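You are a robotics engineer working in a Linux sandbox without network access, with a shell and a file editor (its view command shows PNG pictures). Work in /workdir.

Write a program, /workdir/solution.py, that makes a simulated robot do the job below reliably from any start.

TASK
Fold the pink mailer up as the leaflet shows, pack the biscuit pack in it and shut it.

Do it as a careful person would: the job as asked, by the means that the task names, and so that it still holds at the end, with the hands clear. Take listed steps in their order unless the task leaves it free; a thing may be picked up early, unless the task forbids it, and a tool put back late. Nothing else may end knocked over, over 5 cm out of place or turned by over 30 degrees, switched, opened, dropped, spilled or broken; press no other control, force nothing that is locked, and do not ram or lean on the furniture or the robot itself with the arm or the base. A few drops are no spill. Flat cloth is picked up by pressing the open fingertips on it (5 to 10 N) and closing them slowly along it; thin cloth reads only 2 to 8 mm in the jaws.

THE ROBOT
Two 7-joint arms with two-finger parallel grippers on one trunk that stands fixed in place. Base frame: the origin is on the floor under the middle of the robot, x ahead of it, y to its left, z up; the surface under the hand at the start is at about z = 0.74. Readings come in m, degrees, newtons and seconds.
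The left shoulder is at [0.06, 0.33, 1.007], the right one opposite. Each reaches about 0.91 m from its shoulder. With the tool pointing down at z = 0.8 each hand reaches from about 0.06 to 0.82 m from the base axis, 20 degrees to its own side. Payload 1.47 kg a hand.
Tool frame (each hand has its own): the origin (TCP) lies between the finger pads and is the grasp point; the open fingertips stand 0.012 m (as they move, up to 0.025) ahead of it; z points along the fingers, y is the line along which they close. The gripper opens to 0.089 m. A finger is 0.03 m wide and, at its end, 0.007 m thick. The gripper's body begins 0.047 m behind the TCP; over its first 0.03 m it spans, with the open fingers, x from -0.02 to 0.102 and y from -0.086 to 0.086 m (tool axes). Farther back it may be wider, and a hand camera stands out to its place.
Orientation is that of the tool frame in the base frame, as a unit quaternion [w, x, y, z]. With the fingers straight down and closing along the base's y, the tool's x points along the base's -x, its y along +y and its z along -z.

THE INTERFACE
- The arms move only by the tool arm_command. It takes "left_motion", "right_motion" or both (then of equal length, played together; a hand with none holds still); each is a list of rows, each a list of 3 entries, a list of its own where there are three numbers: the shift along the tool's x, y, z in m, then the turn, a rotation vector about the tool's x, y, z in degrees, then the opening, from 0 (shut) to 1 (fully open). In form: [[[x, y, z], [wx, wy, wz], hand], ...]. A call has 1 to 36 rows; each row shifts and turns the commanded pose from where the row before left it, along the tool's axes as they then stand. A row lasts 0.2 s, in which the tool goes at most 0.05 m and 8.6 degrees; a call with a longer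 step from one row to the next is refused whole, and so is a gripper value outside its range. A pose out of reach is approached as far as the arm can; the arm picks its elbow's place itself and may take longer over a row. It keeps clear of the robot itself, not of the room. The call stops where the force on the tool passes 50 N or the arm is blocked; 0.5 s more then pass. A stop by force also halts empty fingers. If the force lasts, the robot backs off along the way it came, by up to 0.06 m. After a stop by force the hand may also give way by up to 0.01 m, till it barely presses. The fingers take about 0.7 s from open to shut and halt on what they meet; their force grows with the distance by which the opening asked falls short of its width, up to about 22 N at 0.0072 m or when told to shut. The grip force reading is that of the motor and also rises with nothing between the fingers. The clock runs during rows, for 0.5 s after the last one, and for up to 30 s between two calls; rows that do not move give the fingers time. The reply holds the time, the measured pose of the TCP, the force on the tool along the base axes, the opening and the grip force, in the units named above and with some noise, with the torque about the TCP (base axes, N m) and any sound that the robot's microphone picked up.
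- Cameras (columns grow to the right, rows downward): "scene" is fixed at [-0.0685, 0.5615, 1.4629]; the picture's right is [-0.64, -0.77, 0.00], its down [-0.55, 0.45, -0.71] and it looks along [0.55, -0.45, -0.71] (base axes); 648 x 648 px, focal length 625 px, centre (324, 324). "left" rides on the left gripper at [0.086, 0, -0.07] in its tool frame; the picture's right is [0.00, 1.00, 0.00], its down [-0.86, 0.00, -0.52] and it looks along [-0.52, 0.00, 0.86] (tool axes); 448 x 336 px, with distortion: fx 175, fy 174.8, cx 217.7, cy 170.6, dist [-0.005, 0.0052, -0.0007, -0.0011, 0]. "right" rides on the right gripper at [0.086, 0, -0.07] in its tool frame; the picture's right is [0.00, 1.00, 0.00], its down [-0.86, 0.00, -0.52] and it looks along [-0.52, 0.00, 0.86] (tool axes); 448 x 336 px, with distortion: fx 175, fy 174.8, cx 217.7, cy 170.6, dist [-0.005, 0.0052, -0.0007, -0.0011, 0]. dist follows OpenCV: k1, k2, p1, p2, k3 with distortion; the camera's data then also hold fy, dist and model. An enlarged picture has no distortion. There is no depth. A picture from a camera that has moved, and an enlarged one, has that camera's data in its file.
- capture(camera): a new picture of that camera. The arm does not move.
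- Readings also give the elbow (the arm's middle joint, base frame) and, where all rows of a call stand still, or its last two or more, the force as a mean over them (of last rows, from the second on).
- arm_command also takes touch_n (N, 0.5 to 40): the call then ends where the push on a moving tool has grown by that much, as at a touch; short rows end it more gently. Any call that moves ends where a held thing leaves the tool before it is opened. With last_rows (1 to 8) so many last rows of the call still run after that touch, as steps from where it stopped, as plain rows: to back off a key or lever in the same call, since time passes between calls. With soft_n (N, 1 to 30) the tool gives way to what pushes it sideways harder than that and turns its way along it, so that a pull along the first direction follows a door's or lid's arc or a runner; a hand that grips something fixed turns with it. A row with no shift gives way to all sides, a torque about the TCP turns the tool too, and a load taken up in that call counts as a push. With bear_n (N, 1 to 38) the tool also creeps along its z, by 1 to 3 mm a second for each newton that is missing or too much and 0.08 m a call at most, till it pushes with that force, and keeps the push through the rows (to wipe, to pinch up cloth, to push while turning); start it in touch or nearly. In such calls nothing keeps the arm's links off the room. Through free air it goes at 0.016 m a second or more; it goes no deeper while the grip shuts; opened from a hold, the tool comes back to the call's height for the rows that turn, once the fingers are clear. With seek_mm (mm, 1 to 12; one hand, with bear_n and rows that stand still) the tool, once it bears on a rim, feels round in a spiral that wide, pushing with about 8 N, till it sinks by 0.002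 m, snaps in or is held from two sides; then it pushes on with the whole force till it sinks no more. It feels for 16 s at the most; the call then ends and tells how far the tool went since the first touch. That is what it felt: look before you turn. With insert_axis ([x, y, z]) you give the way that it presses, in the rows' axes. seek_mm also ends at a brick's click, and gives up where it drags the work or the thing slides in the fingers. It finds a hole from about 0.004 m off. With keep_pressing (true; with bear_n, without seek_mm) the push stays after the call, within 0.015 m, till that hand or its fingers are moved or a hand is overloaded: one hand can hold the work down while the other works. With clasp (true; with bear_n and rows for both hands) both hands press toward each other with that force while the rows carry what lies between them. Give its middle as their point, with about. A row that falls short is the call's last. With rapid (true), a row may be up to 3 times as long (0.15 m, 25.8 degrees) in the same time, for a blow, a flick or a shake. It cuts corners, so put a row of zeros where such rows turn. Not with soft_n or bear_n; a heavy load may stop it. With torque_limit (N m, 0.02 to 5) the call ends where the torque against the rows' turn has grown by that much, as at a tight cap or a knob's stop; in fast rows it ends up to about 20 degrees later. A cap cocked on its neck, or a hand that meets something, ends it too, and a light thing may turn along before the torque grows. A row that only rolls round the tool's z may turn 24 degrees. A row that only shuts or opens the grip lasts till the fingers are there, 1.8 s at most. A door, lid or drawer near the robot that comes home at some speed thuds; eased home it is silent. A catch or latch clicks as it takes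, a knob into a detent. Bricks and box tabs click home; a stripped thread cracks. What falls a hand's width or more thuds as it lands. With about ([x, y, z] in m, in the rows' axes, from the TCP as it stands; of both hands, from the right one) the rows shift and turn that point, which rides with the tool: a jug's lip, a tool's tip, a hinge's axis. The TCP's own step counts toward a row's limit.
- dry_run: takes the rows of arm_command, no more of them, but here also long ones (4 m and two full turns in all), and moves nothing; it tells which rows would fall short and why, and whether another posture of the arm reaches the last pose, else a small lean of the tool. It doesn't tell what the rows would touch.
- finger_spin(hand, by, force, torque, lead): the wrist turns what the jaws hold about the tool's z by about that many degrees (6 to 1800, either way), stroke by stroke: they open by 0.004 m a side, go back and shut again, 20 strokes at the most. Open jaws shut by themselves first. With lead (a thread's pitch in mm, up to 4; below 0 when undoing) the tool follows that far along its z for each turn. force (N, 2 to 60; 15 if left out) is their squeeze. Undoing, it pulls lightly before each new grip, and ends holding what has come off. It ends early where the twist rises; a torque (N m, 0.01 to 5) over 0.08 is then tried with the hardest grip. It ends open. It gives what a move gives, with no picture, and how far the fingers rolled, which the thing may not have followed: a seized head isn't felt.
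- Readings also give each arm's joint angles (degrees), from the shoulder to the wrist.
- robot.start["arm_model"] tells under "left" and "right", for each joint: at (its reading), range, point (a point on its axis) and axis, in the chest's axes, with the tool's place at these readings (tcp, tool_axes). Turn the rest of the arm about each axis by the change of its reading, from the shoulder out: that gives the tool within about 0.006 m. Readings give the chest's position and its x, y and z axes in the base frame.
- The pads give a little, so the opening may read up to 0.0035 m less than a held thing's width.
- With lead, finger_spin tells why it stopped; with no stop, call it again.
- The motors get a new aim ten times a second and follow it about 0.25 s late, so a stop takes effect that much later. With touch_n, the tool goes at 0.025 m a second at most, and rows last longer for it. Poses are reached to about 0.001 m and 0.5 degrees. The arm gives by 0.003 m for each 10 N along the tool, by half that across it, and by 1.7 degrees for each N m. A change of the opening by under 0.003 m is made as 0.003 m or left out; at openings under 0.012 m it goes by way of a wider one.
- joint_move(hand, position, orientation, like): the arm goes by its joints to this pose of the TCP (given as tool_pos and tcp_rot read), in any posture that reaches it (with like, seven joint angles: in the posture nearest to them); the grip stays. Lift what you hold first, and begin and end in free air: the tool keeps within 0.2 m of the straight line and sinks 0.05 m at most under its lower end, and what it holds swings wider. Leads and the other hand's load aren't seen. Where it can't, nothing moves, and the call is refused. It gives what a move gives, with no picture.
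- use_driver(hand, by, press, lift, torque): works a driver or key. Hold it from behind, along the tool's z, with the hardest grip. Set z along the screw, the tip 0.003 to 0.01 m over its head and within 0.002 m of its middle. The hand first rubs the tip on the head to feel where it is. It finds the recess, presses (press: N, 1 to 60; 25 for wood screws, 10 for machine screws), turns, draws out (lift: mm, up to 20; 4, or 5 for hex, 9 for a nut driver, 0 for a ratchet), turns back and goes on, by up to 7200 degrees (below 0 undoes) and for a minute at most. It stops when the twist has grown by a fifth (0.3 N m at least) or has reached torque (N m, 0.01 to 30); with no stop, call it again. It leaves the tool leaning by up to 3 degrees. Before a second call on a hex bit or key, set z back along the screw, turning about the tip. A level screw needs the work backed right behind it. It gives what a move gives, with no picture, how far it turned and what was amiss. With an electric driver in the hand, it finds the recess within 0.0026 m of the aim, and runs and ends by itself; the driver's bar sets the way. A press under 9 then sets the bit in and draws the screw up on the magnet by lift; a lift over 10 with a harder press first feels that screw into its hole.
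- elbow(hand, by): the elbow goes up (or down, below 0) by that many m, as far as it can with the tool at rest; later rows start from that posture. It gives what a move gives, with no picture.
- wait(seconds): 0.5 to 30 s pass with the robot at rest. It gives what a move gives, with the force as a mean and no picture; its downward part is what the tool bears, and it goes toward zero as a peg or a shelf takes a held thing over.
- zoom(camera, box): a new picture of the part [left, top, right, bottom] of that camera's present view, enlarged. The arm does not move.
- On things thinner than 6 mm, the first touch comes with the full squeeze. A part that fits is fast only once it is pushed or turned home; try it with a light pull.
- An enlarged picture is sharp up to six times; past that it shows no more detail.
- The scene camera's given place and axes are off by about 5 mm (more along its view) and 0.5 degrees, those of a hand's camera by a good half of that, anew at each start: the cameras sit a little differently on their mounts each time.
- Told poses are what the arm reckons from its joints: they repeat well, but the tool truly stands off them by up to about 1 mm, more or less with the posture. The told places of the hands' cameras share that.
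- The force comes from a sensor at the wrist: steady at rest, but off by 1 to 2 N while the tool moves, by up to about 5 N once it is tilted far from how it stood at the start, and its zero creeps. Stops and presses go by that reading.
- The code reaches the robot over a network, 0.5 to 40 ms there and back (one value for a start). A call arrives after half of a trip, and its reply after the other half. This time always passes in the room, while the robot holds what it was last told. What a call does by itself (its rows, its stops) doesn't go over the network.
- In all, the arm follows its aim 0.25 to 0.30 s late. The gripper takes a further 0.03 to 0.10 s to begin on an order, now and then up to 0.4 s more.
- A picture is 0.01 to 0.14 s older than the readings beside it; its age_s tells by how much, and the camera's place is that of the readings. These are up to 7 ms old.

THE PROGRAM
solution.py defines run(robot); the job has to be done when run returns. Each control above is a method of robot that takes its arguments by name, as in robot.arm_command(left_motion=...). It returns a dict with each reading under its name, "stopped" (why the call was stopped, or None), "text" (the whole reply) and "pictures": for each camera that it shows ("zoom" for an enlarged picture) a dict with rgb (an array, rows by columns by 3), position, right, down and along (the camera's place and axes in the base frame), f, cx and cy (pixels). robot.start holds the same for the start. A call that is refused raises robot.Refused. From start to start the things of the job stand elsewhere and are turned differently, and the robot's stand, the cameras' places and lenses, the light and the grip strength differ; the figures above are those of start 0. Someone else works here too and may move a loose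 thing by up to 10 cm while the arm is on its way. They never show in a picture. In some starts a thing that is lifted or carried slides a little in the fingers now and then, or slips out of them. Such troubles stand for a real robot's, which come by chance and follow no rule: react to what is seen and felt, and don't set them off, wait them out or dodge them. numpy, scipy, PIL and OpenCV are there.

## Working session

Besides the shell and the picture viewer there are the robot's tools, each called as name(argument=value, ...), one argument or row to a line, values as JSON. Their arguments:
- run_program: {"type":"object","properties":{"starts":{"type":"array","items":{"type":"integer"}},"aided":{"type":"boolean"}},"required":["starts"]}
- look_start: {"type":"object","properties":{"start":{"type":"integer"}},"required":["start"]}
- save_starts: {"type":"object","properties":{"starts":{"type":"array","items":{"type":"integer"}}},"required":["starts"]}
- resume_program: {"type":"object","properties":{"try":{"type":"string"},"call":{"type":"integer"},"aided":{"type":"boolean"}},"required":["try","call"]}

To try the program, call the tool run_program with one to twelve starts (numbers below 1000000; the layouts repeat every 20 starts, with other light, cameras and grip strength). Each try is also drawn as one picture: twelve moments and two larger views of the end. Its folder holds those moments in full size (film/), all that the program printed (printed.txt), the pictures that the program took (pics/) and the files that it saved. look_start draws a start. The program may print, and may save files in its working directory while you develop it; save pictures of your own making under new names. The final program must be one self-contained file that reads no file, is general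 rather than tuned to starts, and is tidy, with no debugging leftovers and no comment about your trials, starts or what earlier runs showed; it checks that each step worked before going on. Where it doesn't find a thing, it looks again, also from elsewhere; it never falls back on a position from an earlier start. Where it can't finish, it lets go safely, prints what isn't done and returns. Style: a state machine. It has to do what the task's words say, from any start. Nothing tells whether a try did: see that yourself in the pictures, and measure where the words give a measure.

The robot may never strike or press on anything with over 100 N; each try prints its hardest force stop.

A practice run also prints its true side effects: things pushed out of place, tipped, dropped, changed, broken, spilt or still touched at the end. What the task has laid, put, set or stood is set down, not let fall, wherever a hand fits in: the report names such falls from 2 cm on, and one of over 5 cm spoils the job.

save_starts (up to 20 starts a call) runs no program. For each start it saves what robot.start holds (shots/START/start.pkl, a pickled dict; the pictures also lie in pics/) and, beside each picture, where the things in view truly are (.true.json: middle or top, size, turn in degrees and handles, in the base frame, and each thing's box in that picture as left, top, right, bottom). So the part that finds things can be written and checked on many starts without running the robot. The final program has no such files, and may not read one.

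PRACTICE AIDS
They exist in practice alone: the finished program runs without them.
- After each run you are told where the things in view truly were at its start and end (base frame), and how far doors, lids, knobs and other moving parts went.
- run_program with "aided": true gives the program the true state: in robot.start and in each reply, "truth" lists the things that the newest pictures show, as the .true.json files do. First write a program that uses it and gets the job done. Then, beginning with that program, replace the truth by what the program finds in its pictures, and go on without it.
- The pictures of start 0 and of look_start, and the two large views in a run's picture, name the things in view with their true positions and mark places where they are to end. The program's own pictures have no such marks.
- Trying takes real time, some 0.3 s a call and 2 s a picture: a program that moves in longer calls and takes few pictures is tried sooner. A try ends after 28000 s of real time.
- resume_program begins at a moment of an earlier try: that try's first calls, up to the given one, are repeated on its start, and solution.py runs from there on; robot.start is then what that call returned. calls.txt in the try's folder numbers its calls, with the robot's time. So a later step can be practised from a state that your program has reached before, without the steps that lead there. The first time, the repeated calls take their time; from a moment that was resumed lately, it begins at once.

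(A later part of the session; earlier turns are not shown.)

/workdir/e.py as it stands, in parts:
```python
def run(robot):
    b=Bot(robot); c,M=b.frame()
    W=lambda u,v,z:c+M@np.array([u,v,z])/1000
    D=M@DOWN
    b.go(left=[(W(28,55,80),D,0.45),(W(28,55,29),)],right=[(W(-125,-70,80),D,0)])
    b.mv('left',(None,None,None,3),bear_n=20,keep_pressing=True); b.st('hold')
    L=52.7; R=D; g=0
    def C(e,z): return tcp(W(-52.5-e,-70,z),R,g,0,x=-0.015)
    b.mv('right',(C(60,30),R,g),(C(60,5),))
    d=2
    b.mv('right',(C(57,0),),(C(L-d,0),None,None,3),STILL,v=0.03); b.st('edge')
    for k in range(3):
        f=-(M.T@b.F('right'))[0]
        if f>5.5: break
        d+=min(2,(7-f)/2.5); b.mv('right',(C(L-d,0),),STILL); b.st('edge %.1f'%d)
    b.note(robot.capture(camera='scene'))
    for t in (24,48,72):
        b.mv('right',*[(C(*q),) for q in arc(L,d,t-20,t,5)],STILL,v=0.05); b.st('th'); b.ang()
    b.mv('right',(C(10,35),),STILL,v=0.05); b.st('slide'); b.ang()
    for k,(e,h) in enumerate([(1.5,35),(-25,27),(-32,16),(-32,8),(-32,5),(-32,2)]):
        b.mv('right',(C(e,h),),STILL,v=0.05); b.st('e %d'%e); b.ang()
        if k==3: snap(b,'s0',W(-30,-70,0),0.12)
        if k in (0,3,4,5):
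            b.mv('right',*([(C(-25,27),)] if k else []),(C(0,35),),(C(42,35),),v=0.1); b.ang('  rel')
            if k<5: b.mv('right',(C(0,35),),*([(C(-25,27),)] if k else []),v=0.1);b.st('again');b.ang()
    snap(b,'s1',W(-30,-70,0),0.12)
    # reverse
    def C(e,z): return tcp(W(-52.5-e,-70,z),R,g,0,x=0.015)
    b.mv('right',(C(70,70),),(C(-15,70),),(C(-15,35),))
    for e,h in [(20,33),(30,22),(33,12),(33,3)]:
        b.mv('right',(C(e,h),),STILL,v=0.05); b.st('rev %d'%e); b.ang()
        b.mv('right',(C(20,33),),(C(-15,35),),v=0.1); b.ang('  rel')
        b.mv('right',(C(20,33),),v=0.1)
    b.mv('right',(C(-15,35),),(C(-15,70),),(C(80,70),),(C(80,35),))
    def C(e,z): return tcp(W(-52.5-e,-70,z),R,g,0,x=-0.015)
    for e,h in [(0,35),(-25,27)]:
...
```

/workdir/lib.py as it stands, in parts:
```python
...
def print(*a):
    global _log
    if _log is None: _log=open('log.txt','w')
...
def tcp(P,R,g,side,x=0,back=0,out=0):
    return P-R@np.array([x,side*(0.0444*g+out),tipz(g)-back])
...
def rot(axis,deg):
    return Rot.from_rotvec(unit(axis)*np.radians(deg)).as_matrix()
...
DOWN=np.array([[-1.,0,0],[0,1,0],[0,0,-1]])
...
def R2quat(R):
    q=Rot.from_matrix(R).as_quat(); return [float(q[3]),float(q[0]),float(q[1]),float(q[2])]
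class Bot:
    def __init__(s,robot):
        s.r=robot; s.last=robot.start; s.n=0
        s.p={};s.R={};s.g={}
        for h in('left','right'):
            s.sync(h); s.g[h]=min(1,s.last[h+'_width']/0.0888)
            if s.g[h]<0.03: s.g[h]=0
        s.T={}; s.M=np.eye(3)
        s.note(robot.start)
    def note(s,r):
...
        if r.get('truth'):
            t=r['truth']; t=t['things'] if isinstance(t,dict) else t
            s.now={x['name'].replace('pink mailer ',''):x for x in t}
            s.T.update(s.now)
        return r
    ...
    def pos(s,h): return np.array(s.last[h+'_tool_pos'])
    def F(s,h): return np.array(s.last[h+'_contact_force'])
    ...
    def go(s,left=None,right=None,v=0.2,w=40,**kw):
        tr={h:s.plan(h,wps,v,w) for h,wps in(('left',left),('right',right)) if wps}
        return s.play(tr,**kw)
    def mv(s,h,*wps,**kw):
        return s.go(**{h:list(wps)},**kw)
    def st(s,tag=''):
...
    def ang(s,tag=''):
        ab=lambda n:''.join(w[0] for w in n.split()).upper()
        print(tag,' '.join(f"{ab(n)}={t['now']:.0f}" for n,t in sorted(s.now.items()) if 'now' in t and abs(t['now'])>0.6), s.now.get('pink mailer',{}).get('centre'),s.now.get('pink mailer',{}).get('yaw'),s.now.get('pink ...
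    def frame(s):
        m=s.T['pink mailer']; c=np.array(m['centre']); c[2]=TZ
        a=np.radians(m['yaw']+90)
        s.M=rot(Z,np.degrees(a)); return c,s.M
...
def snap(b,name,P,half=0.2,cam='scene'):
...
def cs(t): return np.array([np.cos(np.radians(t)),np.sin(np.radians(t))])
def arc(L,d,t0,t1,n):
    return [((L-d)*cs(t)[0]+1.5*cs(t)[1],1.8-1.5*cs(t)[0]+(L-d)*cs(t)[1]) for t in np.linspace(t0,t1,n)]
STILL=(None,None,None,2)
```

```bash
cd /workdir; cat > L <<'E'
#!/bin/bash
cat $(ls -d runs/* | tail -${1:-1} | head -1)/log.txt | sed -E 's/ t=[0-9.]+//; s/\[ /[/g; s/  +/ /g' | tr '\n' '|' | sed 's/|\([a-zA-Z]\)/\n\1/g'
E
chmod +x L; ./L | sed -E 's/L e[^R]*w[0-9]+ R/R/'
```

```text
hold R e[-0.2 -0.9 0.4] F[-0.1 -0. 0. ] w0
edge R e[-1.6 -0.8 -0.1] F[-2.4 -1.1 0.8] w0
edge 3.8 R e[-2.1 -0.9 -0.1] F[-3.2 -1.2 1.1] w0
edge 5.3 R e[-2.7 -1.1 -0. ] F[-4.2 -1.8 1.6] w0
edge 6.4 R e[-2.9 -1.1 -0.1] F[-4.7 -1.9 1.6] w0
th R e[-0.4 -0.4 0.4] F[-0.1 -0.1 -0.2] w0| FW=1 [0.393, 0.117, 0.741] -100.0 0
th R e[0.1 -0.3 -0.2] F[0.1 0. 0. ] w0| FW=1 [0.393, 0.117, 0.741] -100.0 0
th R e[-0.3 -0. 0. ] F[0.4 -0.2 -0.1] w0| FW=1 [0.393, 0.117, 0.741] -100.0 0
slide R e[-0.3 -0.4 0.3] F[0.1 -0.1 -0.2] w0| FW=1 [0.393, 0.117, 0.741] -100.0 0
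e 1 R e[-0.4 -0.8 -0.4] F[-0.3 0. 0.4] w0| FW=1 [0.393, 0.117, 0.741] -100.0 0| rel FW=1 [0.393, 0.117, 0.741] -100.0 0
again R e[0.4 -0.6 -0.1] F[-0.2 0.4 0. ] w0| FW=1 [0.393, 0.117, 0.741] -100.0 0
e -25 R e[-0.2 -0.2 -0.1] F[0.1 -0.1 0.1] w0| FW=1 [0.393, 0.117, 0.741] -100.0 0
e -32 R e[0.3 -0.5 -0.5] F[-0. 0.1 0.2] w0| FW=1 [0.393, 0.117, 0.741] -100.0 0
e -32 R e[-0.4 -0.4 0.1] F[0.6 -0.1 0.3] w0| FW=1 [0.393, 0.117, 0.741] -100.0 0| rel FW=1 [0.393, 0.117, 0.741] -100.0 0
again R e[0.1 -0.7 0.1] F[0.1 -0.1 0.4] w0| FW=1 [0.393, 0.117, 0.741] -100.0 0
e -32 R e[-0.5 -0.6 0.2] F[-0.1 -0.2 0.1] w0| FW=1 [0.394, 0.117, 0.741] -100.0 0| rel FW=1 [0.394, 0.117, 0.741] -100.0 0
again R e[-0.4 -0.7 -0.4] F[-0.1 0.1 0. ] w0| FW=1 [0.394, 0.117, 0.741] -100.0 0
e -32 R e[-0.7 0.1 1.1] F[-0.3 -0.6 2.6] w0| [0.394, 0.117, 0.741] -100.0 0| rel [0.394, 0.117, 0.741] -100.0 0
rev 20 R e[-0.6 -0.8 0.3] F[0.2 -0.1 0. ] w0| [0.394, 0.117, 0.741] -100.0 0| rel [0.394, 0.117, 0.741] -100.0 0
rev 30 R e[-0.2 -0.5 -0.2] F[0.5 -0.1 0.3] w0| [0.394, 0.116, 0.741] -100.0 0| rel [0.394, 0.116, 0.741] -100.0 0
rev 33 R e[-0.5 -0. -0.3] F[0.3 -0. 0.1] w0| [0.394, 0.116, 0.741] -100.0 0| rel [0.394, 0.116, 0.741] -100.0 0
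rev 33 R e[-0.3 -0.1 0.2] F[0. 0.4 0.8] w0| [0.394, 0.116, 0.741] -100.0 0| rel [0.394, 0.116, 0.741] -100.0 0
fwd 0 R e[-0.8 -0.5 0.2] F[0.3 0.2 0. ] w0| [0.394, 0.116, 0.741] -100.0 0| rel [0.394, 0.116, 0.741] -100.0 0
fwd -25 R e[-1. -0.3 -0.2] F[-0. 0.2 0. ] w0| [0.394, 0.116, 0.741] -100.0 0| rel [0.394, 0.116, 0.741] -100.0 0|
```

```bash
cd /workdir; python3 - <<'E'
s=open('e.py').read()
a=s.index("    d=2\n"); z=s.index("    b.mv('right',(C(10,35),)")
s=s[:a]+"""    b.mv('right',(C(57,0),),(C(L,0),None,None,2),STILL,v=0.03); b.st('edge')
    b.note(robot.capture(camera='scene'))
    def ax(t): return (R.T@M@np.array([cs(t)[0],0,-cs(t)[1]])).tolist()
    r=b.mv('right',(None,None,None,5),bear_n=5,insert_axis=ax(0)); b.st('bear'); print(r['text'].split('\\n')[-1])
    t0=0
    for t in (4,8,12,18,30,50,72):
        r=b.mv('right',*[(C(*q),) for q in arc(L,0,t0,t,6)],v=0.05,bear_n=5,insert_axis=ax((t+t0)/2)); b.st('th %d'%t); b.ang(); t0=t
        if b.F('right')@b.F('right')<1: return
    b.p['right']=b.pos('right')
"""+s[z:]
s=s.replace("W(28,55,","W(28,45,").replace("D,0.45","M@rot(X,-8)@DOWN,0").replace("W(28,45,29)","W(28,45,30)").replace("-70","-45")
s=s.replace("""    # reverse
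""","""    b.ang()
    if b.now['front wall']['now']<30: return
""")
open('e.py','w').write(s)
s=open('lib.py').read()
s=s.replace("""s.now.get('pink mailer',{}).get('centre'),s.now.get('pink mailer',{}).get('yaw'),s.now.get('pink mailer',{}).get('tilt'))""","""s.moved())
    def moved(s):
        m=s.now.get('pink mailer')
        if not m: return ''
        k=(tuple(m['centre']),m['yaw'],m['tilt']); o=getattr(s,'k0',None); s.k0=k
        return '' if k==o else k""")
open('lib.py','w').write(s)
E
cat lib.py e.py > solution.py
```

```text
(no output)
```

run_program(
  starts=[16],
  aided=true,
)

```text
start 16: the program ran to its end; ended at 13 s after 9 calls; force stops 0; side effects: mailer is still touched; picture: runs/013_start16/film.png
truly, at the start (base frame, m): pink mailer middle [0.39, 0.118, 0.741], turned -101.0 degrees; biscuit pack middle [0.604, -0.131, 0.75], turned -15.0 degrees; pink mailer inside top [0.394, 0.117, 0.743], turned -101.0 degrees; pink mailer left inner wall middle [0.424, 0.294, 0.741], turned to 0.0 degrees (shut 90.0, open 0.0); pink mailer left back ear middle [0.488, 0.214, 0.741], turned to 0.0 degrees (shut 90.0, open 0.0); pink mailer left wall top middle [0.418, 0.265, 0.741], turned to 0.0 degrees (shut 90.0, open 0.0); pink mailer left lid wing middle [0.564, 0.188, 0.741], turned to 0.0 degrees (shut 90.0, open 0.0); pink mailer left outer wall middle [0.413, 0.236, 0.741], turned to -0.0 degrees (shut 90.0, open 0.0); pink mailer right inner wall middle [0.356, -0.058, 0.741], turned to 0.0 degrees (shut 90.0, open 0.0); pink mailer right back ear middle [0.445, -0.007, 0.741], turned to 0.0 degrees (shut 90.0, open 0.0); pink mailer right wall top middle [0.362, -0.029, 0.741], turned to 0.0 degrees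 (shut 90.0, open 0.0); pink mailer right lid wing middle [0.526, -0.011, 0.741], turned to 0.0 degrees (shut 90.0, open 0.0); pink mailer right outer wall middle [0.368, 0.0, 0.741], turned to -0.0 degrees (shut 90.0, open 0.0); pink mailer left front ear middle [0.335, 0.243, 0.741], turned to -0.0 degrees (shut 90.0, open 0.0); pink mailer back wall middle [0.468, 0.103, 0.741], turned to -0.0 degrees (shut 90.0, open 0.0); pink mailer lid middle [0.544, 0.089, 0.741], turned to -0.0 degrees (shut 90.0, open 0.0)
truly, at the end (base frame, m): pink mailer middle [0.394, 0.115, 0.741], turned -99.0 degrees; biscuit pack middle [0.604, -0.131, 0.75], turned -15.0 degrees; pink mailer inside top [0.398, 0.114, 0.743], turned -99.0 degrees; pink mailer front wall middle [0.317, 0.128, 0.742], turned to 0.5 degrees (shut 90.0, open 0.0); pink mailer back wall middle [0.472, 0.102, 0.741], turned to 0.0 degrees (shut 90.0, open 0.0); pink mailer left outer wall middle [0.414, 0.233, 0.741], turned to 0.0 degrees (shut 90.0, open 0.0); pink mailer right front ear middle [0.299, 0.017, 0.742], turned to 0.0 degrees (shut 90.0, open 0.0); pink mailer left back ear middle [0.489, 0.214, 0.742], turned to 0.0 degrees (shut 90.0, open 0.0); pink mailer left wall top middle [0.419, 0.263, 0.742], turned to -0.0 degrees (shut 90.0, open 0.0); pink mailer left front ear middle [0.336, 0.239, 0.742], turned to 0.0 degrees (shut 90.0, open 0.0); pink mailer lid middle [0.549, 0.089, 0.742], turned to -0.0 degrees (shut 90.0, open 0.0); pink mailer left inner wall middle [0.424, 0.292, 0.742], turned to -0.0 degrees (shut 90.0, open 0.0); pink mailer left lid wing middle [0.566, 0.189, 0.742], turned to 0.0 degrees (shut 90.0, open 0.0); pink mailer right outer wall middle [0.374,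 -0.003, 0.742], turned to 0.0 degrees (shut 90.0, open 0.0); pink mailer right wall top middle [0.37, -0.033, 0.742], turned to -0.0 degrees (shut 90.0, open 0.0); pink mailer right back ear middle [0.452, -0.009, 0.742], turned to 0.0 degrees (shut 90.0, open 0.0)
truly, parts that move: pink mailer left inner wall turns from 90 (shut) to 0 (open) degrees: 0 at the start, 0 to 0 on the way, -0 at the end; pink mailer left back ear turns from 90 (shut) to 0 (open) degrees: 0 at the start, 0 to 0 on the way, 0 at the end; pink mailer left wall top turns from 90 (shut) to 0 (open) degrees: 0 at the start, 0 to 0 on the way, -0 at the end; pink mailer left lid wing turns from 90 (shut) to 0 (open) degrees: 0 at the start, 0 to 0 on the way, 0 at the end; pink mailer left outer wall turns from 90 (shut) to 0 (open) degrees: -0 at the start, -0 to -0 on the way, 0 at the end; pink mailer right inner wall turns from 90 (shut) to 0 (open) degrees: 0 at the start, 0 to 0 on the way, 0 at the end; pink mailer right back ear turns from 90 (shut) to 0 (open) degrees: 0 at the start, 0 to 0 on the way, 0 at the end; pink mailer right wall top turns from 90 (shut) to 0 (open) degrees: 0 at the start, 0 to 0 on the way, -0 at the end
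```

```bash
cd /workdir; ./L
```

```text
hold L e[0.2 -1.1 -3.6] F[-7.3 5.7 21.8] w0 R e[-0.6 0. -0.1] F[0.3 -0. 0. ] w0
edge L e[0.4 -1.2 -3.5] F[-6.2 4.9 19. ] w0 R e[-0.1 -0.4 -0.1] F[-0.1 -0. 0.3] w0
bear L e[1.4 -1.5 -3.2] F[-3.4 5.3 20.3] w0 R e[2. -0.3 -0.3] F[-4.1 -1.1 1.1] w0
chest axes: [[1.0, 0.0, 0.0004], [0.0, 1.0, 0.0], [-0.0004, 0.0, 1.0]]
th 4 L e[2.2 -2.1 -3.3] F[-3. 3.2 19.4] w0 R e[3.6 -1.1 -1.9] F[-3.6 -1.7 -1.1] w0| FW=2 ((0.393, 0.116, 0.741), -100.0, 0)
th 8 L e[2.5 -2.1 -3.3] F[-2. 2.9 19. ] w0 R e[3.9 -1.7 -3.2] F[-4.6 -1.6 -1.4] w0| FW=5 
th 12 L e[2.9 -2.4 -3.2] F[-0.9 2.4 18.7] w0 R e[9.2 -0.2 -1.3] F[0. -0.1 0.1] w0| ((0.394, 0.115, 0.741), -99.0, 0)|
```

```bash
cd /workdir
cat >> lib.py <<'E'
from scipy.optimize import least_squares
def fk(m,q):
    R=np.eye(3); t=np.zeros(3); pts=[]
    for pt,ax,a0,a in zip(m['point'],m['axis'],m['at'],q):
        pts.append(R@pt+t)
        Q=rot(ax,a-a0); t=t+R@(np.array(pt)-Q@pt); R=R@Q
    return R@m['tcp']+t,R@np.array(m['tool_axes']).T,np.array(pts)
def ik(b,h,p,R,q7=None,swivel=0):
    m=b.model[h]; lim=np.array(m['range']); best=None
    d=np.asarray(p)-b.chest-m['point'][0]; sg=m['axis'][0][2]
    yaw=np.degrees(np.arctan2(d[1],d[0]))
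    for w in ([-120,0,120] if q7 is None else [q7]):
        q0=np.array([sg*yaw,10,0,120,0,50,w],float)
        def res(q):
            P,Q,_=fk(m,q)
            return np.r_[(P+b.chest-p)*1000,Rot.from_matrix(Q.T@R).as_rotvec()*300,(q[2]-swivel)*0.01,np.maximum(0,lim[:,0]+25-q)*0.03,np.maximum(0,q-lim[:,1]+25)*0.03]
        r=least_squares(res,q0,bounds=(lim[:,0],lim[:,1]),max_nfev=40)
        if best is None or r.cost<best.cost: best=r
    return best.x
def jmove(b,h,p,R,**kw):
    q=ik(b,h,p,R,**kw)
    r=b.note(b.r.joint_move(hand=h,position=np.asarray(p).tolist(),orientation=R2quat(R),like=q.tolist()))
    b.p[h]=np.asarray(p,float); b.R[h]=R
    print('jmove',h,np.round(q),r[h+'_joint angles'],r['stopped'],np.round((b.pos(h)-p)*1000,1))
def press(b,h,F,lat=(0,0)):
    f0=b.F(h); want=np.array([lat[0],lat[1],F]); 
    for k in range(6):
        e=want-(b.F(h)-f0)
        if k and abs(e[2])<1.5 and np.hypot(*e[:2])<1.2: break
        b.mv(h,(b.p[h]-e*np.array([0.0004,0.0004,0.00042]),None,None,2),STILL)
    print('press',k,np.round(b.F(h)-f0,1))
E
sed -i "s/s.T={}; s.M=np.eye(3)/s.T={}; s.M=np.eye(3); s.model=robot.start.get('arm_model'); s.chest=np.array(robot.start['chest position'])/" lib.py
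cat > e.py <<'E'
def run(robot):
    b=Bot(robot); c,M=b.frame()
    W=lambda u,v,z:c+M@np.array([u,v,z])/1000
    D=M@DOWN
    RL=M@rot(Z,-90)@DOWN; R=M@rot(Z,90)@DOWN
    jmove(b,'left',W(28,150,200),RL); jmove(b,'right',W(-100,-150,200),R)
    g=0; V=-45
    def C(e,z): return tcp(W(-52.5-e,V,z),R,g,-1,out=0.0065)
    print(M.T@R)
    b.go(left=[(W(28,60,80),RL,0.1),(W(28,60,29),)],right=[(C(60,50),R,0),(C(60,5),)])
    press(b,'left',20)
    L=52.7; d=2
    b.mv('right',(C(57,0),),(C(L-d,0),None,None,3),STILL,v=0.03); b.st('edge')
    b.note(robot.capture(camera='scene'))
    for k in range(3):
        f=-(M.T@b.F('right'))[0]
        if f>6: break
        d+=min(2,(7.5-f)/2); b.mv('right',(C(L-d,0),),STILL); b.st('edge %.1f'%d)
    t0=0
    for t in (4,8,12,18,30,50,72):
        r=b.mv('right',*[(C(*q),) for q in arc(L,d,t0,t,4)],v=0.05); b.st('th %d'%t); b.ang(); t0=t
        if b.F('right')@b.F('right')<1: return
    b.mv('right',(C(12,35),),STILL,v=0.05); b.st('slide'); b.ang()
    R=M@rot(Y,-25)@rot(Z,90)@DOWN
    for k,(e,h) in enumerate([(1.5,35),(-25,27),(-32,16),(-32,8),(-32,5),(-32,2)]):
        b.mv('right',(C(e,h),R),STILL,v=0.05); b.st('e %d'%e); b.ang()
        if k==3: snap(b,'s0',W(-30,-60,0),0.12)
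        if k in (0,3,4,5):
            b.mv('right',*([(C(-25,27),)] if k else []),(C(0,35),),(C(42,35),),v=0.1); b.ang('  rel')
            if k<5: b.mv('right',(C(0,35),),*([(C(-25,27),)] if k else []),v=0.1);b.st('again');b.ang()
    snap(b,'s1',W(-30,-60,0),0.12)
    R=M@rot(Z,90)@DOWN
    def C(e,z): return tcp(W(-52.5-e,V,z),R,g,1,out=0.0065)
    b.mv('right',(C(60,70),R),(C(-12,70),),(C(-12,35),))
    for e,h in [(20,33),(30,22),(33,12),(33,3)]:
        b.mv('right',(C(e,h),),STILL,v=0.05); b.st('rev %d'%e); b.ang()
        b.mv('right',(C(20,33),),(C(-12,35),),v=0.1); b.ang('  rel')
        b.mv('right',(C(20,33),),v=0.1)
    b.mv('right',(C(-12,35),),(C(-12,70),),(C(80,70),),(C(80,35),))
    R=M@rot(Y,-25)@rot(Z,90)@DOWN
    def C(e,z): return tcp(W(-52.5-e,V,z),R,g,-1,out=0.0065)
    for e,h in [(0,35),(-25,27)]:
        b.mv('right',(C(60,30),R),(C(0,35),),(C(e,h),),STILL,v=0.05); b.st('fwd %d'%e); b.ang()
        b.mv('right',(C(0,35),),(C(45,35),),v=0.1); b.ang('  rel')
E
cat lib.py e.py > solution.py; python3 - <<'E'
exec(open('/workdir/lib.py').read())
import builtins
builtins.print(rot(Z,90)@DOWN)
E
```

```text
[[-0. -1.  0.]
 [-1.  0.  0.]
 [ 0.  0. -1.]]
```

```bash
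cd /workdir; ls; cat lib.py; cat e.py; cat L
```

```text
L
e.py
geo.py
lib.py
mont.py
pics
poses.pkl
runs
shots
solution.py
start0
t.py
v
import numpy as np, cv2, time, json
from scipy.spatial.transform import Rotation as Rot
np.set_printoptions(precision=4, suppress=True, linewidth=200)
TZ=0.74
_log=None
def print(*a):
    global _log
    if _log is None: _log=open('log.txt','w')
    _log.write(' '.join(str(x) for x in a)+'\n'); _log.flush()
def tipz(g): return (24.55-55+np.sqrt(55**2-(44.4*g-9.5)**2))/1000
def tcp(P,R,g,side,x=0,back=0,out=0):
    return P-R@np.array([x,side*(0.0444*g+out),tipz(g)-back])
def unit(v):
    v=np.asarray(v,float); return v/np.linalg.norm(v)
def rot(axis,deg):
    return Rot.from_rotvec(unit(axis)*np.radians(deg)).as_matrix()
X,Y,Z=np.eye(3)
DOWN=np.array([[-1.,0,0],[0,1,0],[0,0,-1]])
def quat2R(q): return Rot.from_quat([q[1],q[2],q[3],q[0]]).as_matrix()
def R2quat(R):
    q=Rot.from_matrix(R).as_quat(); return [float(q[3]),float(q[0]),float(q[1]),float(q[2])]
class Bot:
    def __init__(s,robot):
        s.r=robot; s.last=robot.start; s.n=0
        s.p={};s.R={};s.g={}
        for h in('left','right'):
            s.sync(h); s.g[h]=min(1,s.last[h+'_width']/0.0888)
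            if s.g[h]<0.03: s.g[h]=0
        s.T={}; s.M=np.eye(3); s.model=robot.start.get('arm_model'); s.chest=np.array(robot.start['chest position'])
        s.note(robot.start)
    def note(s,r):
        if "left_tool_pos" in r: s.last=r
        if r.get('truth'):
            t=r['truth']; t=t['things'] if isinstance(t,dict) else t
            s.now={x['name'].replace('pink mailer ',''):x for x in t}
            s.T.update(s.now)
        return r
    def sync(s,h):
        s.p[h]=np.array(s.last[h+'_tool_pos']); s.R[h]=quat2R(s.last[h+'_tcp_rot'])
    def pos(s,h): return np.array(s.last[h+'_tool_pos'])
    def F(s,h): return np.array(s.last[h+'_contact_force'])
    def plan(s,h,wps,v,w):
        p,R,g=s.p[h],s.R[h],s.g[h]; out=[]
        for wp in wps:
            P,Q,G=(list(wp)+[None]*3)[:3]
            P=p if P is None else np.asarray(P,float); Q=R if Q is None else Q; G=g if G is None else G
            rv=Rot.from_matrix(R.T@Q).as_rotvec()
            n=max(1,int(np.ceil(max(np.linalg.norm(P-p)/(v*.2),np.degrees(np.linalg.norm(rv))/(w*.2))-1e-6)))
            if len(wp)>3: n=max(n,wp[3])
            for k in range(1,n+1):
                out.append((p+(P-p)*k/n,R@Rot.from_rotvec(rv*k/n).as_matrix(),g+(G-g)*k/n))
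            p,R,g=P,Q,G
        return out
    def play(s,tr,**kw):
        n=max(len(t) for t in tr.values())
        for h in tr: tr[h]=tr[h]+[tr[h][-1]]*(n-len(tr[h]))
        for a in range(0,n,36):
            args={}; p0=dict(s.p)
            for h,t in tr.items():
                rows=[]
                for P,Q,G in t[a:a+36]:
                    rows.append([(s.R[h].T@(P-s.p[h])).tolist(),np.degrees(Rot.from_matrix(s.R[h].T@Q).as_rotvec()).tolist(),float(np.clip(G,0,1))])
                    s.p[h],s.R[h],s.g[h]=P,Q,G
                args[h+'_motion']=rows
            r=s.note(s.r.arm_command(**args,**kw)); s.n+=1
            if r['stopped']:
                print('STOP',r['stopped'][:90])
                for h in tr:
                    pts=np.array([p0[h]]+[t[0] for t in tr[h][a:a+36]]); m=s.pos(h); best=None
                    for k in range(len(pts)-1):
                        d=pts[k+1]-pts[k]; f=np.clip((m-pts[k])@d/max(d@d,1e-12),0,1); e=np.linalg.norm(pts[k]+f*d-m)
                        if best is None or e<best[0]: best=(e,pts[k]+f*d,tr[h][a+k])
                    s.p[h],s.R[h],s.g[h]=best[1],best[2][1],best[2][2]
                break
        return r
    def go(s,left=None,right=None,v=0.2,w=40,**kw):
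        tr={h:s.plan(h,wps,v,w) for h,wps in(('left',left),('right',right)) if wps}
        return s.play(tr,**kw)
    def mv(s,h,*wps,**kw):
        return s.go(**{h:list(wps)},**kw)
    def st(s,tag=''):
        print(tag,'t=%.1f'%s.last['clock'],*[f"{h[0].upper()} e{np.round(s.M.T@(s.pos(h)-s.p[h])*1000,1)} F{np.round(s.M.T@s.F(h),1)} w{s.last[h+'_width']*1000:.0f}".replace('  ',' ') for h in('left','right')])
    def ang(s,tag=''):
        ab=lambda n:''.join(w[0] for w in n.split()).upper()
        print(tag,' '.join(f"{ab(n)}={t['now']:.0f}" for n,t in sorted(s.now.items()) if 'now' in t and abs(t['now'])>0.6), s.moved())
    def moved(s):
        m=s.now.get('pink mailer')
        if not m: return ''
        k=(tuple(m['centre']),m['yaw'],m['tilt']); o=getattr(s,'k0',None); s.k0=k
        return '' if k==o else k
    def frame(s):
        m=s.T['pink mailer']; c=np.array(m['centre']); c[2]=TZ
        a=np.radians(m['yaw']+90)
        s.M=rot(Z,np.degrees(a)); return c,s.M
def project(pic,P):
    d=np.asarray(P,float)-pic['position']
    z=d@pic['along']
    return np.stack([pic['cx']+pic['f']*(d@pic['right'])/z,pic['cy']+pic['f']*(d@pic['down'])/z],-1)
def snap(b,name,P,half=0.2,cam='scene'):
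    pic=b.r.start['pictures'].get(cam) if cam=='scene' and b.r.start['pictures'].get(cam) else None
    if pic is None:
        pic=b.note(b.r.capture(camera=cam))['pictures'][cam]
    c=project(pic,P); k=half*pic['f']/((np.asarray(P)-pic['position'])@pic['along'])
    H,W=pic['rgb'].shape[:2]; k=min(k,H/2)
    c=np.clip(c,k,[W-k,H-k])
    r=b.note(b.r.zoom(camera=cam,box=[int(c[0]-k),int(c[1]-k),int(c[0]+k),int(c[1]+k)]))
    cv2.imwrite(name+'.png',r['pictures']['zoom']['rgb'][:,:,::-1])
    return r['pictures']['zoom']
def cs(t): return np.array([np.cos(np.radians(t)),np.sin(np.radians(t))])
def arc(L,d,t0,t1,n):
    return [((L-d)*cs(t)[0]+1.5*cs(t)[1],1.8-1.5*cs(t)[0]+(L-d)*cs(t)[1]) for t in np.linspace(t0,t1,n)]
STILL=(None,None,None,2)
from scipy.optimize import least_squares
def fk(m,q):
    R=np.eye(3); t=np.zeros(3); pts=[]
    for pt,ax,a0,a in zip(m['point'],m['axis'],m['at'],q):
        pts.append(R@pt+t)
        Q=rot(ax,a-a0); t=t+R@(np.array(pt)-Q@pt); R=R@Q
    return R@m['tcp']+t,R@np.array(m['tool_axes']).T,np.array(pts)
def ik(b,h,p,R,q7=None,swivel=0):
    m=b.model[h]; lim=np.array(m['range']); best=None
    d=np.asarray(p)-b.chest-m['point'][0]; sg=m['axis'][0][2]
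    yaw=np.degrees(np.arctan2(d[1],d[0]))
    for w in ([-120,0,120] if q7 is None else [q7]):
        q0=np.array([sg*yaw,10,0,120,0,50,w],float)
        def res(q):
            P,Q,_=fk(m,q)
            return np.r_[(P+b.chest-p)*1000,Rot.from_matrix(Q.T@R).as_rotvec()*300,(q[2]-swivel)*0.01,np.maximum(0,lim[:,0]+25-q)*0.03,np.maximum(0,q-lim[:,1]+25)*0.03]
        r=least_squares(res,q0,bounds=(lim[:,0],lim[:,1]),max_nfev=40)
        if best is None or r.cost<best.cost: best=r
    return best.x
def jmove(b,h,p,R,**kw):
    q=ik(b,h,p,R,**kw)
    r=b.note(b.r.joint_move(hand=h,position=np.asarray(p).tolist(),orientation=R2quat(R),like=q.tolist()))
    b.p[h]=np.asarray(p,float); b.R[h]=R
    print('jmove',h,np.round(q),r[h+'_joint angles'],r['stopped'],np.round((b.pos(h)-p)*1000,1))
def press(b,h,F,lat=(0,0)):
    f0=b.F(h); want=np.array([lat[0],lat[1],F]); 
    for k in range(6):
        e=want-(b.F(h)-f0)
        if k and abs(e[2])<1.5 and np.hypot(*e[:2])<1.2: break
        b.mv(h,(b.p[h]-e*np.array([0.0004,0.0004,0.00042]),None,None,2),STILL)
    print('press',k,np.round(b.F(h)-f0,1))
def run(robot):
    b=Bot(robot); c,M=b.frame()
    W=lambda u,v,z:c+M@np.array([u,v,z])/1000
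    D=M@DOWN
    RL=M@rot(Z,-90)@DOWN; R=M@rot(Z,90)@DOWN
    jmove(b,'left',W(28,150,200),RL); jmove(b,'right',W(-100,-150,200),R)
    g=0; V=-45
    def C(e,z): return tcp(W(-52.5-e,V,z),R,g,-1,out=0.0065)
    print(M.T@R)
    b.go(left=[(W(28,60,80),RL,0.1),(W(28,60,29),)],right=[(C(60,50),R,0),(C(60,5),)])
    press(b,'left',20)
    L=52.7; d=2
    b.mv('right',(C(57,0),),(C(L-d,0),None,None,3),STILL,v=0.03); b.st('edge')
    b.note(robot.capture(camera='scene'))
    for k in range(3):
        f=-(M.T@b.F('right'))[0]
        if f>6: break
        d+=min(2,(7.5-f)/2); b.mv('right',(C(L-d,0),),STILL); b.st('edge %.1f'%d)
    t0=0
    for t in (4,8,12,18,30,50,72):
        r=b.mv('right',*[(C(*q),) for q in arc(L,d,t0,t,4)],v=0.05); b.st('th %d'%t); b.ang(); t0=t
        if b.F('right')@b.F('right')<1: return
    b.mv('right',(C(12,35),),STILL,v=0.05); b.st('slide'); b.ang()
    R=M@rot(Y,-25)@rot(Z,90)@DOWN
    for k,(e,h) in enumerate([(1.5,35),(-25,27),(-32,16),(-32,8),(-32,5),(-32,2)]):
        b.mv('right',(C(e,h),R),STILL,v=0.05); b.st('e %d'%e); b.ang()
        if k==3: snap(b,'s0',W(-30,-60,0),0.12)
        if k in (0,3,4,5):
            b.mv('right',*([(C(-25,27),)] if k else []),(C(0,35),),(C(42,35),),v=0.1); b.ang('  rel')
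            if k<5: b.mv('right',(C(0,35),),*([(C(-25,27),)] if k else []),v=0.1);b.st('again');b.ang()
    snap(b,'s1',W(-30,-60,0),0.12)
    R=M@rot(Z,90)@DOWN
    def C(e,z): return tcp(W(-52.5-e,V,z),R,g,1,out=0.0065)
    b.mv('right',(C(60,70),R),(C(-12,70),),(C(-12,35),))
    for e,h in [(20,33),(30,22),(33,12),(33,3)]:
        b.mv('right',(C(e,h),),STILL,v=0.05); b.st('rev %d'%e); b.ang()
        b.mv('right',(C(20,33),),(C(-12,35),),v=0.1); b.ang('  rel')
        b.mv('right',(C(20,33),),v=0.1)
    b.mv('right',(C(-12,35),),(C(-12,70),),(C(80,70),),(C(80,35),))
    R=M@rot(Y,-25)@rot(Z,90)@DOWN
    def C(e,z): return tcp(W(-52.5-e,V,z),R,g,-1,out=0.0065)
    for e,h in [(0,35),(-25,27)]:
        b.mv('right',(C(60,30),R),(C(0,35),),(C(e,h),),STILL,v=0.05); b.st('fwd %d'%e); b.ang()
        b.mv('right',(C(0,35),),(C(45,35),),v=0.1); b.ang('  rel')
#!/bin/bash
cat $(ls -d runs/* | tail -${1:-1} | head -1)/log.txt | sed -E 's/ t=[0-9.]+//; s/\[ /[/g; s/  +/ /g' | tr '\n' '|' | sed 's/|\([a-zA-Z]\)/\n\1/g'
```

View /workdir/start0/pics/000_scene.png

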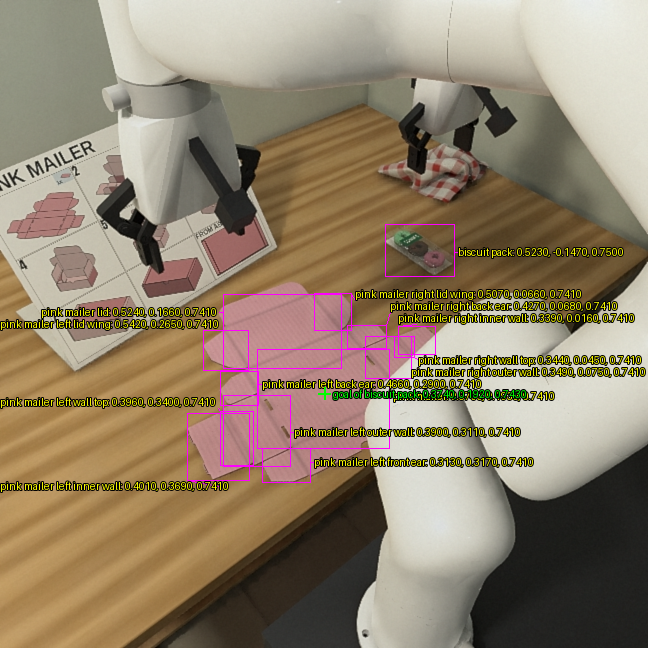

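run_program(
  starts=[16],
  aided=true,
)

```text
start 16: the program ran to its end; ended at 33 s after 17 calls; force stops 0; side effects: mailer is still touched; picture: runs/014_start16/film.png
truly, at the start (base frame, m): pink mailer middle [0.39, 0.118, 0.741], turned -101.0 degrees; biscuit pack middle [0.604, -0.131, 0.75], turned -15.0 degrees; pink mailer inside top [0.394, 0.117, 0.743], turned -101.0 degrees; pink mailer left inner wall middle [0.424, 0.294, 0.741], turned to 0.0 degrees (shut 90.0, open 0.0); pink mailer left back ear middle [0.488, 0.214, 0.741], turned to 0.0 degrees (shut 90.0, open 0.0); pink mailer left wall top middle [0.418, 0.265, 0.741], turned to 0.0 degrees (shut 90.0, open 0.0); pink mailer left lid wing middle [0.564, 0.188, 0.741], turned to 0.0 degrees (shut 90.0, open 0.0); pink mailer left outer wall middle [0.413, 0.236, 0.741], turned to -0.0 degrees (shut 90.0, open 0.0); pink mailer right inner wall middle [0.356, -0.058, 0.741], turned to 0.0 degrees (shut 90.0, open 0.0); pink mailer right back ear middle [0.445, -0.007, 0.741], turned to 0.0 degrees (shut 90.0, open 0.0); pink mailer right wall top middle [0.362, -0.029, 0.741], turned to 0.0 degrees (shut 90.0, open 0.0); pink mailer right lid wing middle [0.526, -0.011, 0.741], turned to 0.0 degrees (shut 90.0, open 0.0); pink mailer right outer wall middle [0.368, 0.0, 0.741], turned to -0.0 degrees (shut 90.0, open 0.0); pink mailer left front ear middle [0.335, 0.243, 0.741], turned to -0.0 degrees (shut 90.0, open 0.0); pink mailer back wall middle [0.468, 0.103, 0.741], turned to -0.0 degrees (shut 90.0, open 0.0); pink mailer lid middle [0.544, 0.089, 0.741], turned to -0.0 degrees (shut 90.0, open 0.0)
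truly, at the end (base frame, m): pink mailer middle [0.393, 0.117, 0.741], turned -100.0 degrees; biscuit pack middle [0.604, -0.131, 0.75], turned -15.0 degrees; pink mailer inside top [0.397, 0.116, 0.743], turned -100.0 degrees; pink mailer front wall middle [0.315, 0.131, 0.742], turned to 0.1 degrees (shut 90.0, open 0.0); pink mailer left outer wall middle [0.413, 0.235, 0.742], turned to 0.1 degrees (shut 90.0, open 0.0); pink mailer left back ear middle [0.488, 0.215, 0.742], turned to 0.0 degrees (shut 90.0, open 0.0); pink mailer back wall middle [0.471, 0.103, 0.742], turned to 0.0 degrees (shut 90.0, open 0.0); pink mailer right front ear middle [0.297, 0.019, 0.742], turned to 0.0 degrees (shut 90.0, open 0.0); pink mailer left wall top middle [0.418, 0.265, 0.742], turned to -0.0 degrees (shut 90.0, open 0.0); pink mailer left front ear middle [0.335, 0.241, 0.742], turned to 0.0 degrees (shut 90.0, open 0.0); pink mailer left inner wall middle [0.423, 0.294, 0.742], turned to -0.0 degrees (shut 90.0, open 0.0); pink mailer right outer wall middle [0.372, -0.001, 0.742], turned to 0.0 degrees (shut 90.0, open 0.0); pink mailer left lid wing middle [0.565, 0.19, 0.742], turned to 0.0 degrees (shut 90.0, open 0.0); pink mailer lid middle [0.547, 0.09, 0.742], turned to -0.0 degrees (shut 90.0, open 0.0); pink mailer right wall top middle [0.367, -0.031, 0.742], turned to -0.0 degrees (shut 90.0, open 0.0); pink mailer right inner wall middle [0.362, -0.059, 0.742], turned to -0.0 degrees (shut 90.0, open 0.0)
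truly, parts that move: pink mailer left inner wall turns from 90 (shut) to 0 (open) degrees: 0 at the start, 0 to 0 on the way, -0 at the end; pink mailer left back ear turns from 90 (shut) to 0 (open) degrees: 0 at the start, 0 to 0 on the way, 0 at the end; pink mailer left wall top turns from 90 (shut) to 0 (open) degrees: 0 at the start, 0 to 0 on the way, -0 at the end; pink mailer left lid wing turns from 90 (shut) to 0 (open) degrees: 0 at the start, 0 to 0 on the way, 0 at the end; pink mailer left outer wall turns from 90 (shut) to 0 (open) degrees: -0 at the start, -0 to 0.1 on the way, 0.1 at the end; pink mailer right inner wall turns from 90 (shut) to 0 (open) degrees: 0 at the start, 0 to 0 on the way, -0 at the end; pink mailer right back ear turns from 90 (shut) to 0 (open) degrees: 0 at the start, 0 to 0 on the way, 0 at the end; pink mailer right wall top turns from 90 (shut) to 0 (open) degrees: 0 at the start, 0 to 0 on the way, -0 at the end
```

```bash
cd /workdir; ./L
```

```text
jmove left [10. -13. 0. 135. 0. 58. 89.] [11.5, -13.2, -1.3, 135.4, -0.1, 57.5, 89.3] None [0.1 -0.2 0.8]
jmove right [44. -16. 13. 138. 4. 58. 155.] [40.2, -16.5, 16.5, 138.0, 5.4, 57.8, 154.2] None [-0.3 -0.3 -0.3]|[[-0. -1. 0.]| [-1. 0. 0.]| [0. 0. -1.]]
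press 5 [-0.8 0.3 19.5]
edge L e[5.6 -1.5 11.1] F[-0.6 0.6 20.1] w10 R e[-1.3 -0.1 -0.1] F[-2.6 -0.7 0.4] w0
edge 4.0 L e[5.6 -1.5 11.1] F[-0.8 0.4 20. ] w10 R e[-3.1 -0.2 -0.2] F[-4.5 -1.6 1.1] w0
edge 5.5 L e[5.7 -1.5 11.1] F[-0.3 0.6 19.7] w10 R e[-3.9 -0.6 0.1] F[-5.9 -2.1 1.5] w0
edge 6.3 L e[5.8 -1.5 11.1] F[-0.3 0.8 19.5] w10 R e[-4.6 -0.6 0.1] F[-6.1 -1.8 1.6] w0
th 4 L e[5.9 -1.5 11.1] F[-0.3 0.5 19.6] w10 R e[-3.4 -1.3 -1.5] F[-5.2 -1.1 -0.7] w0| FW=2 ((0.392, 0.117, 0.741), -100.0, 0)
th 8 L e[6. -1.6 11.1] F[-0.1 0.5 19.5] w10 R e[-3.3 -1.3 -2.1] F[-5.1 -1.5 -1.8] w0| FW=5 
th 12 L e[6.1 -1.5 11.1] F[0.1 0.2 19.5] w10 R e[0.2 -0.2 0.2] F[0.1 0.1 0. ] w0| ((0.393, 0.117, 0.741), -100.0, 0)|
```

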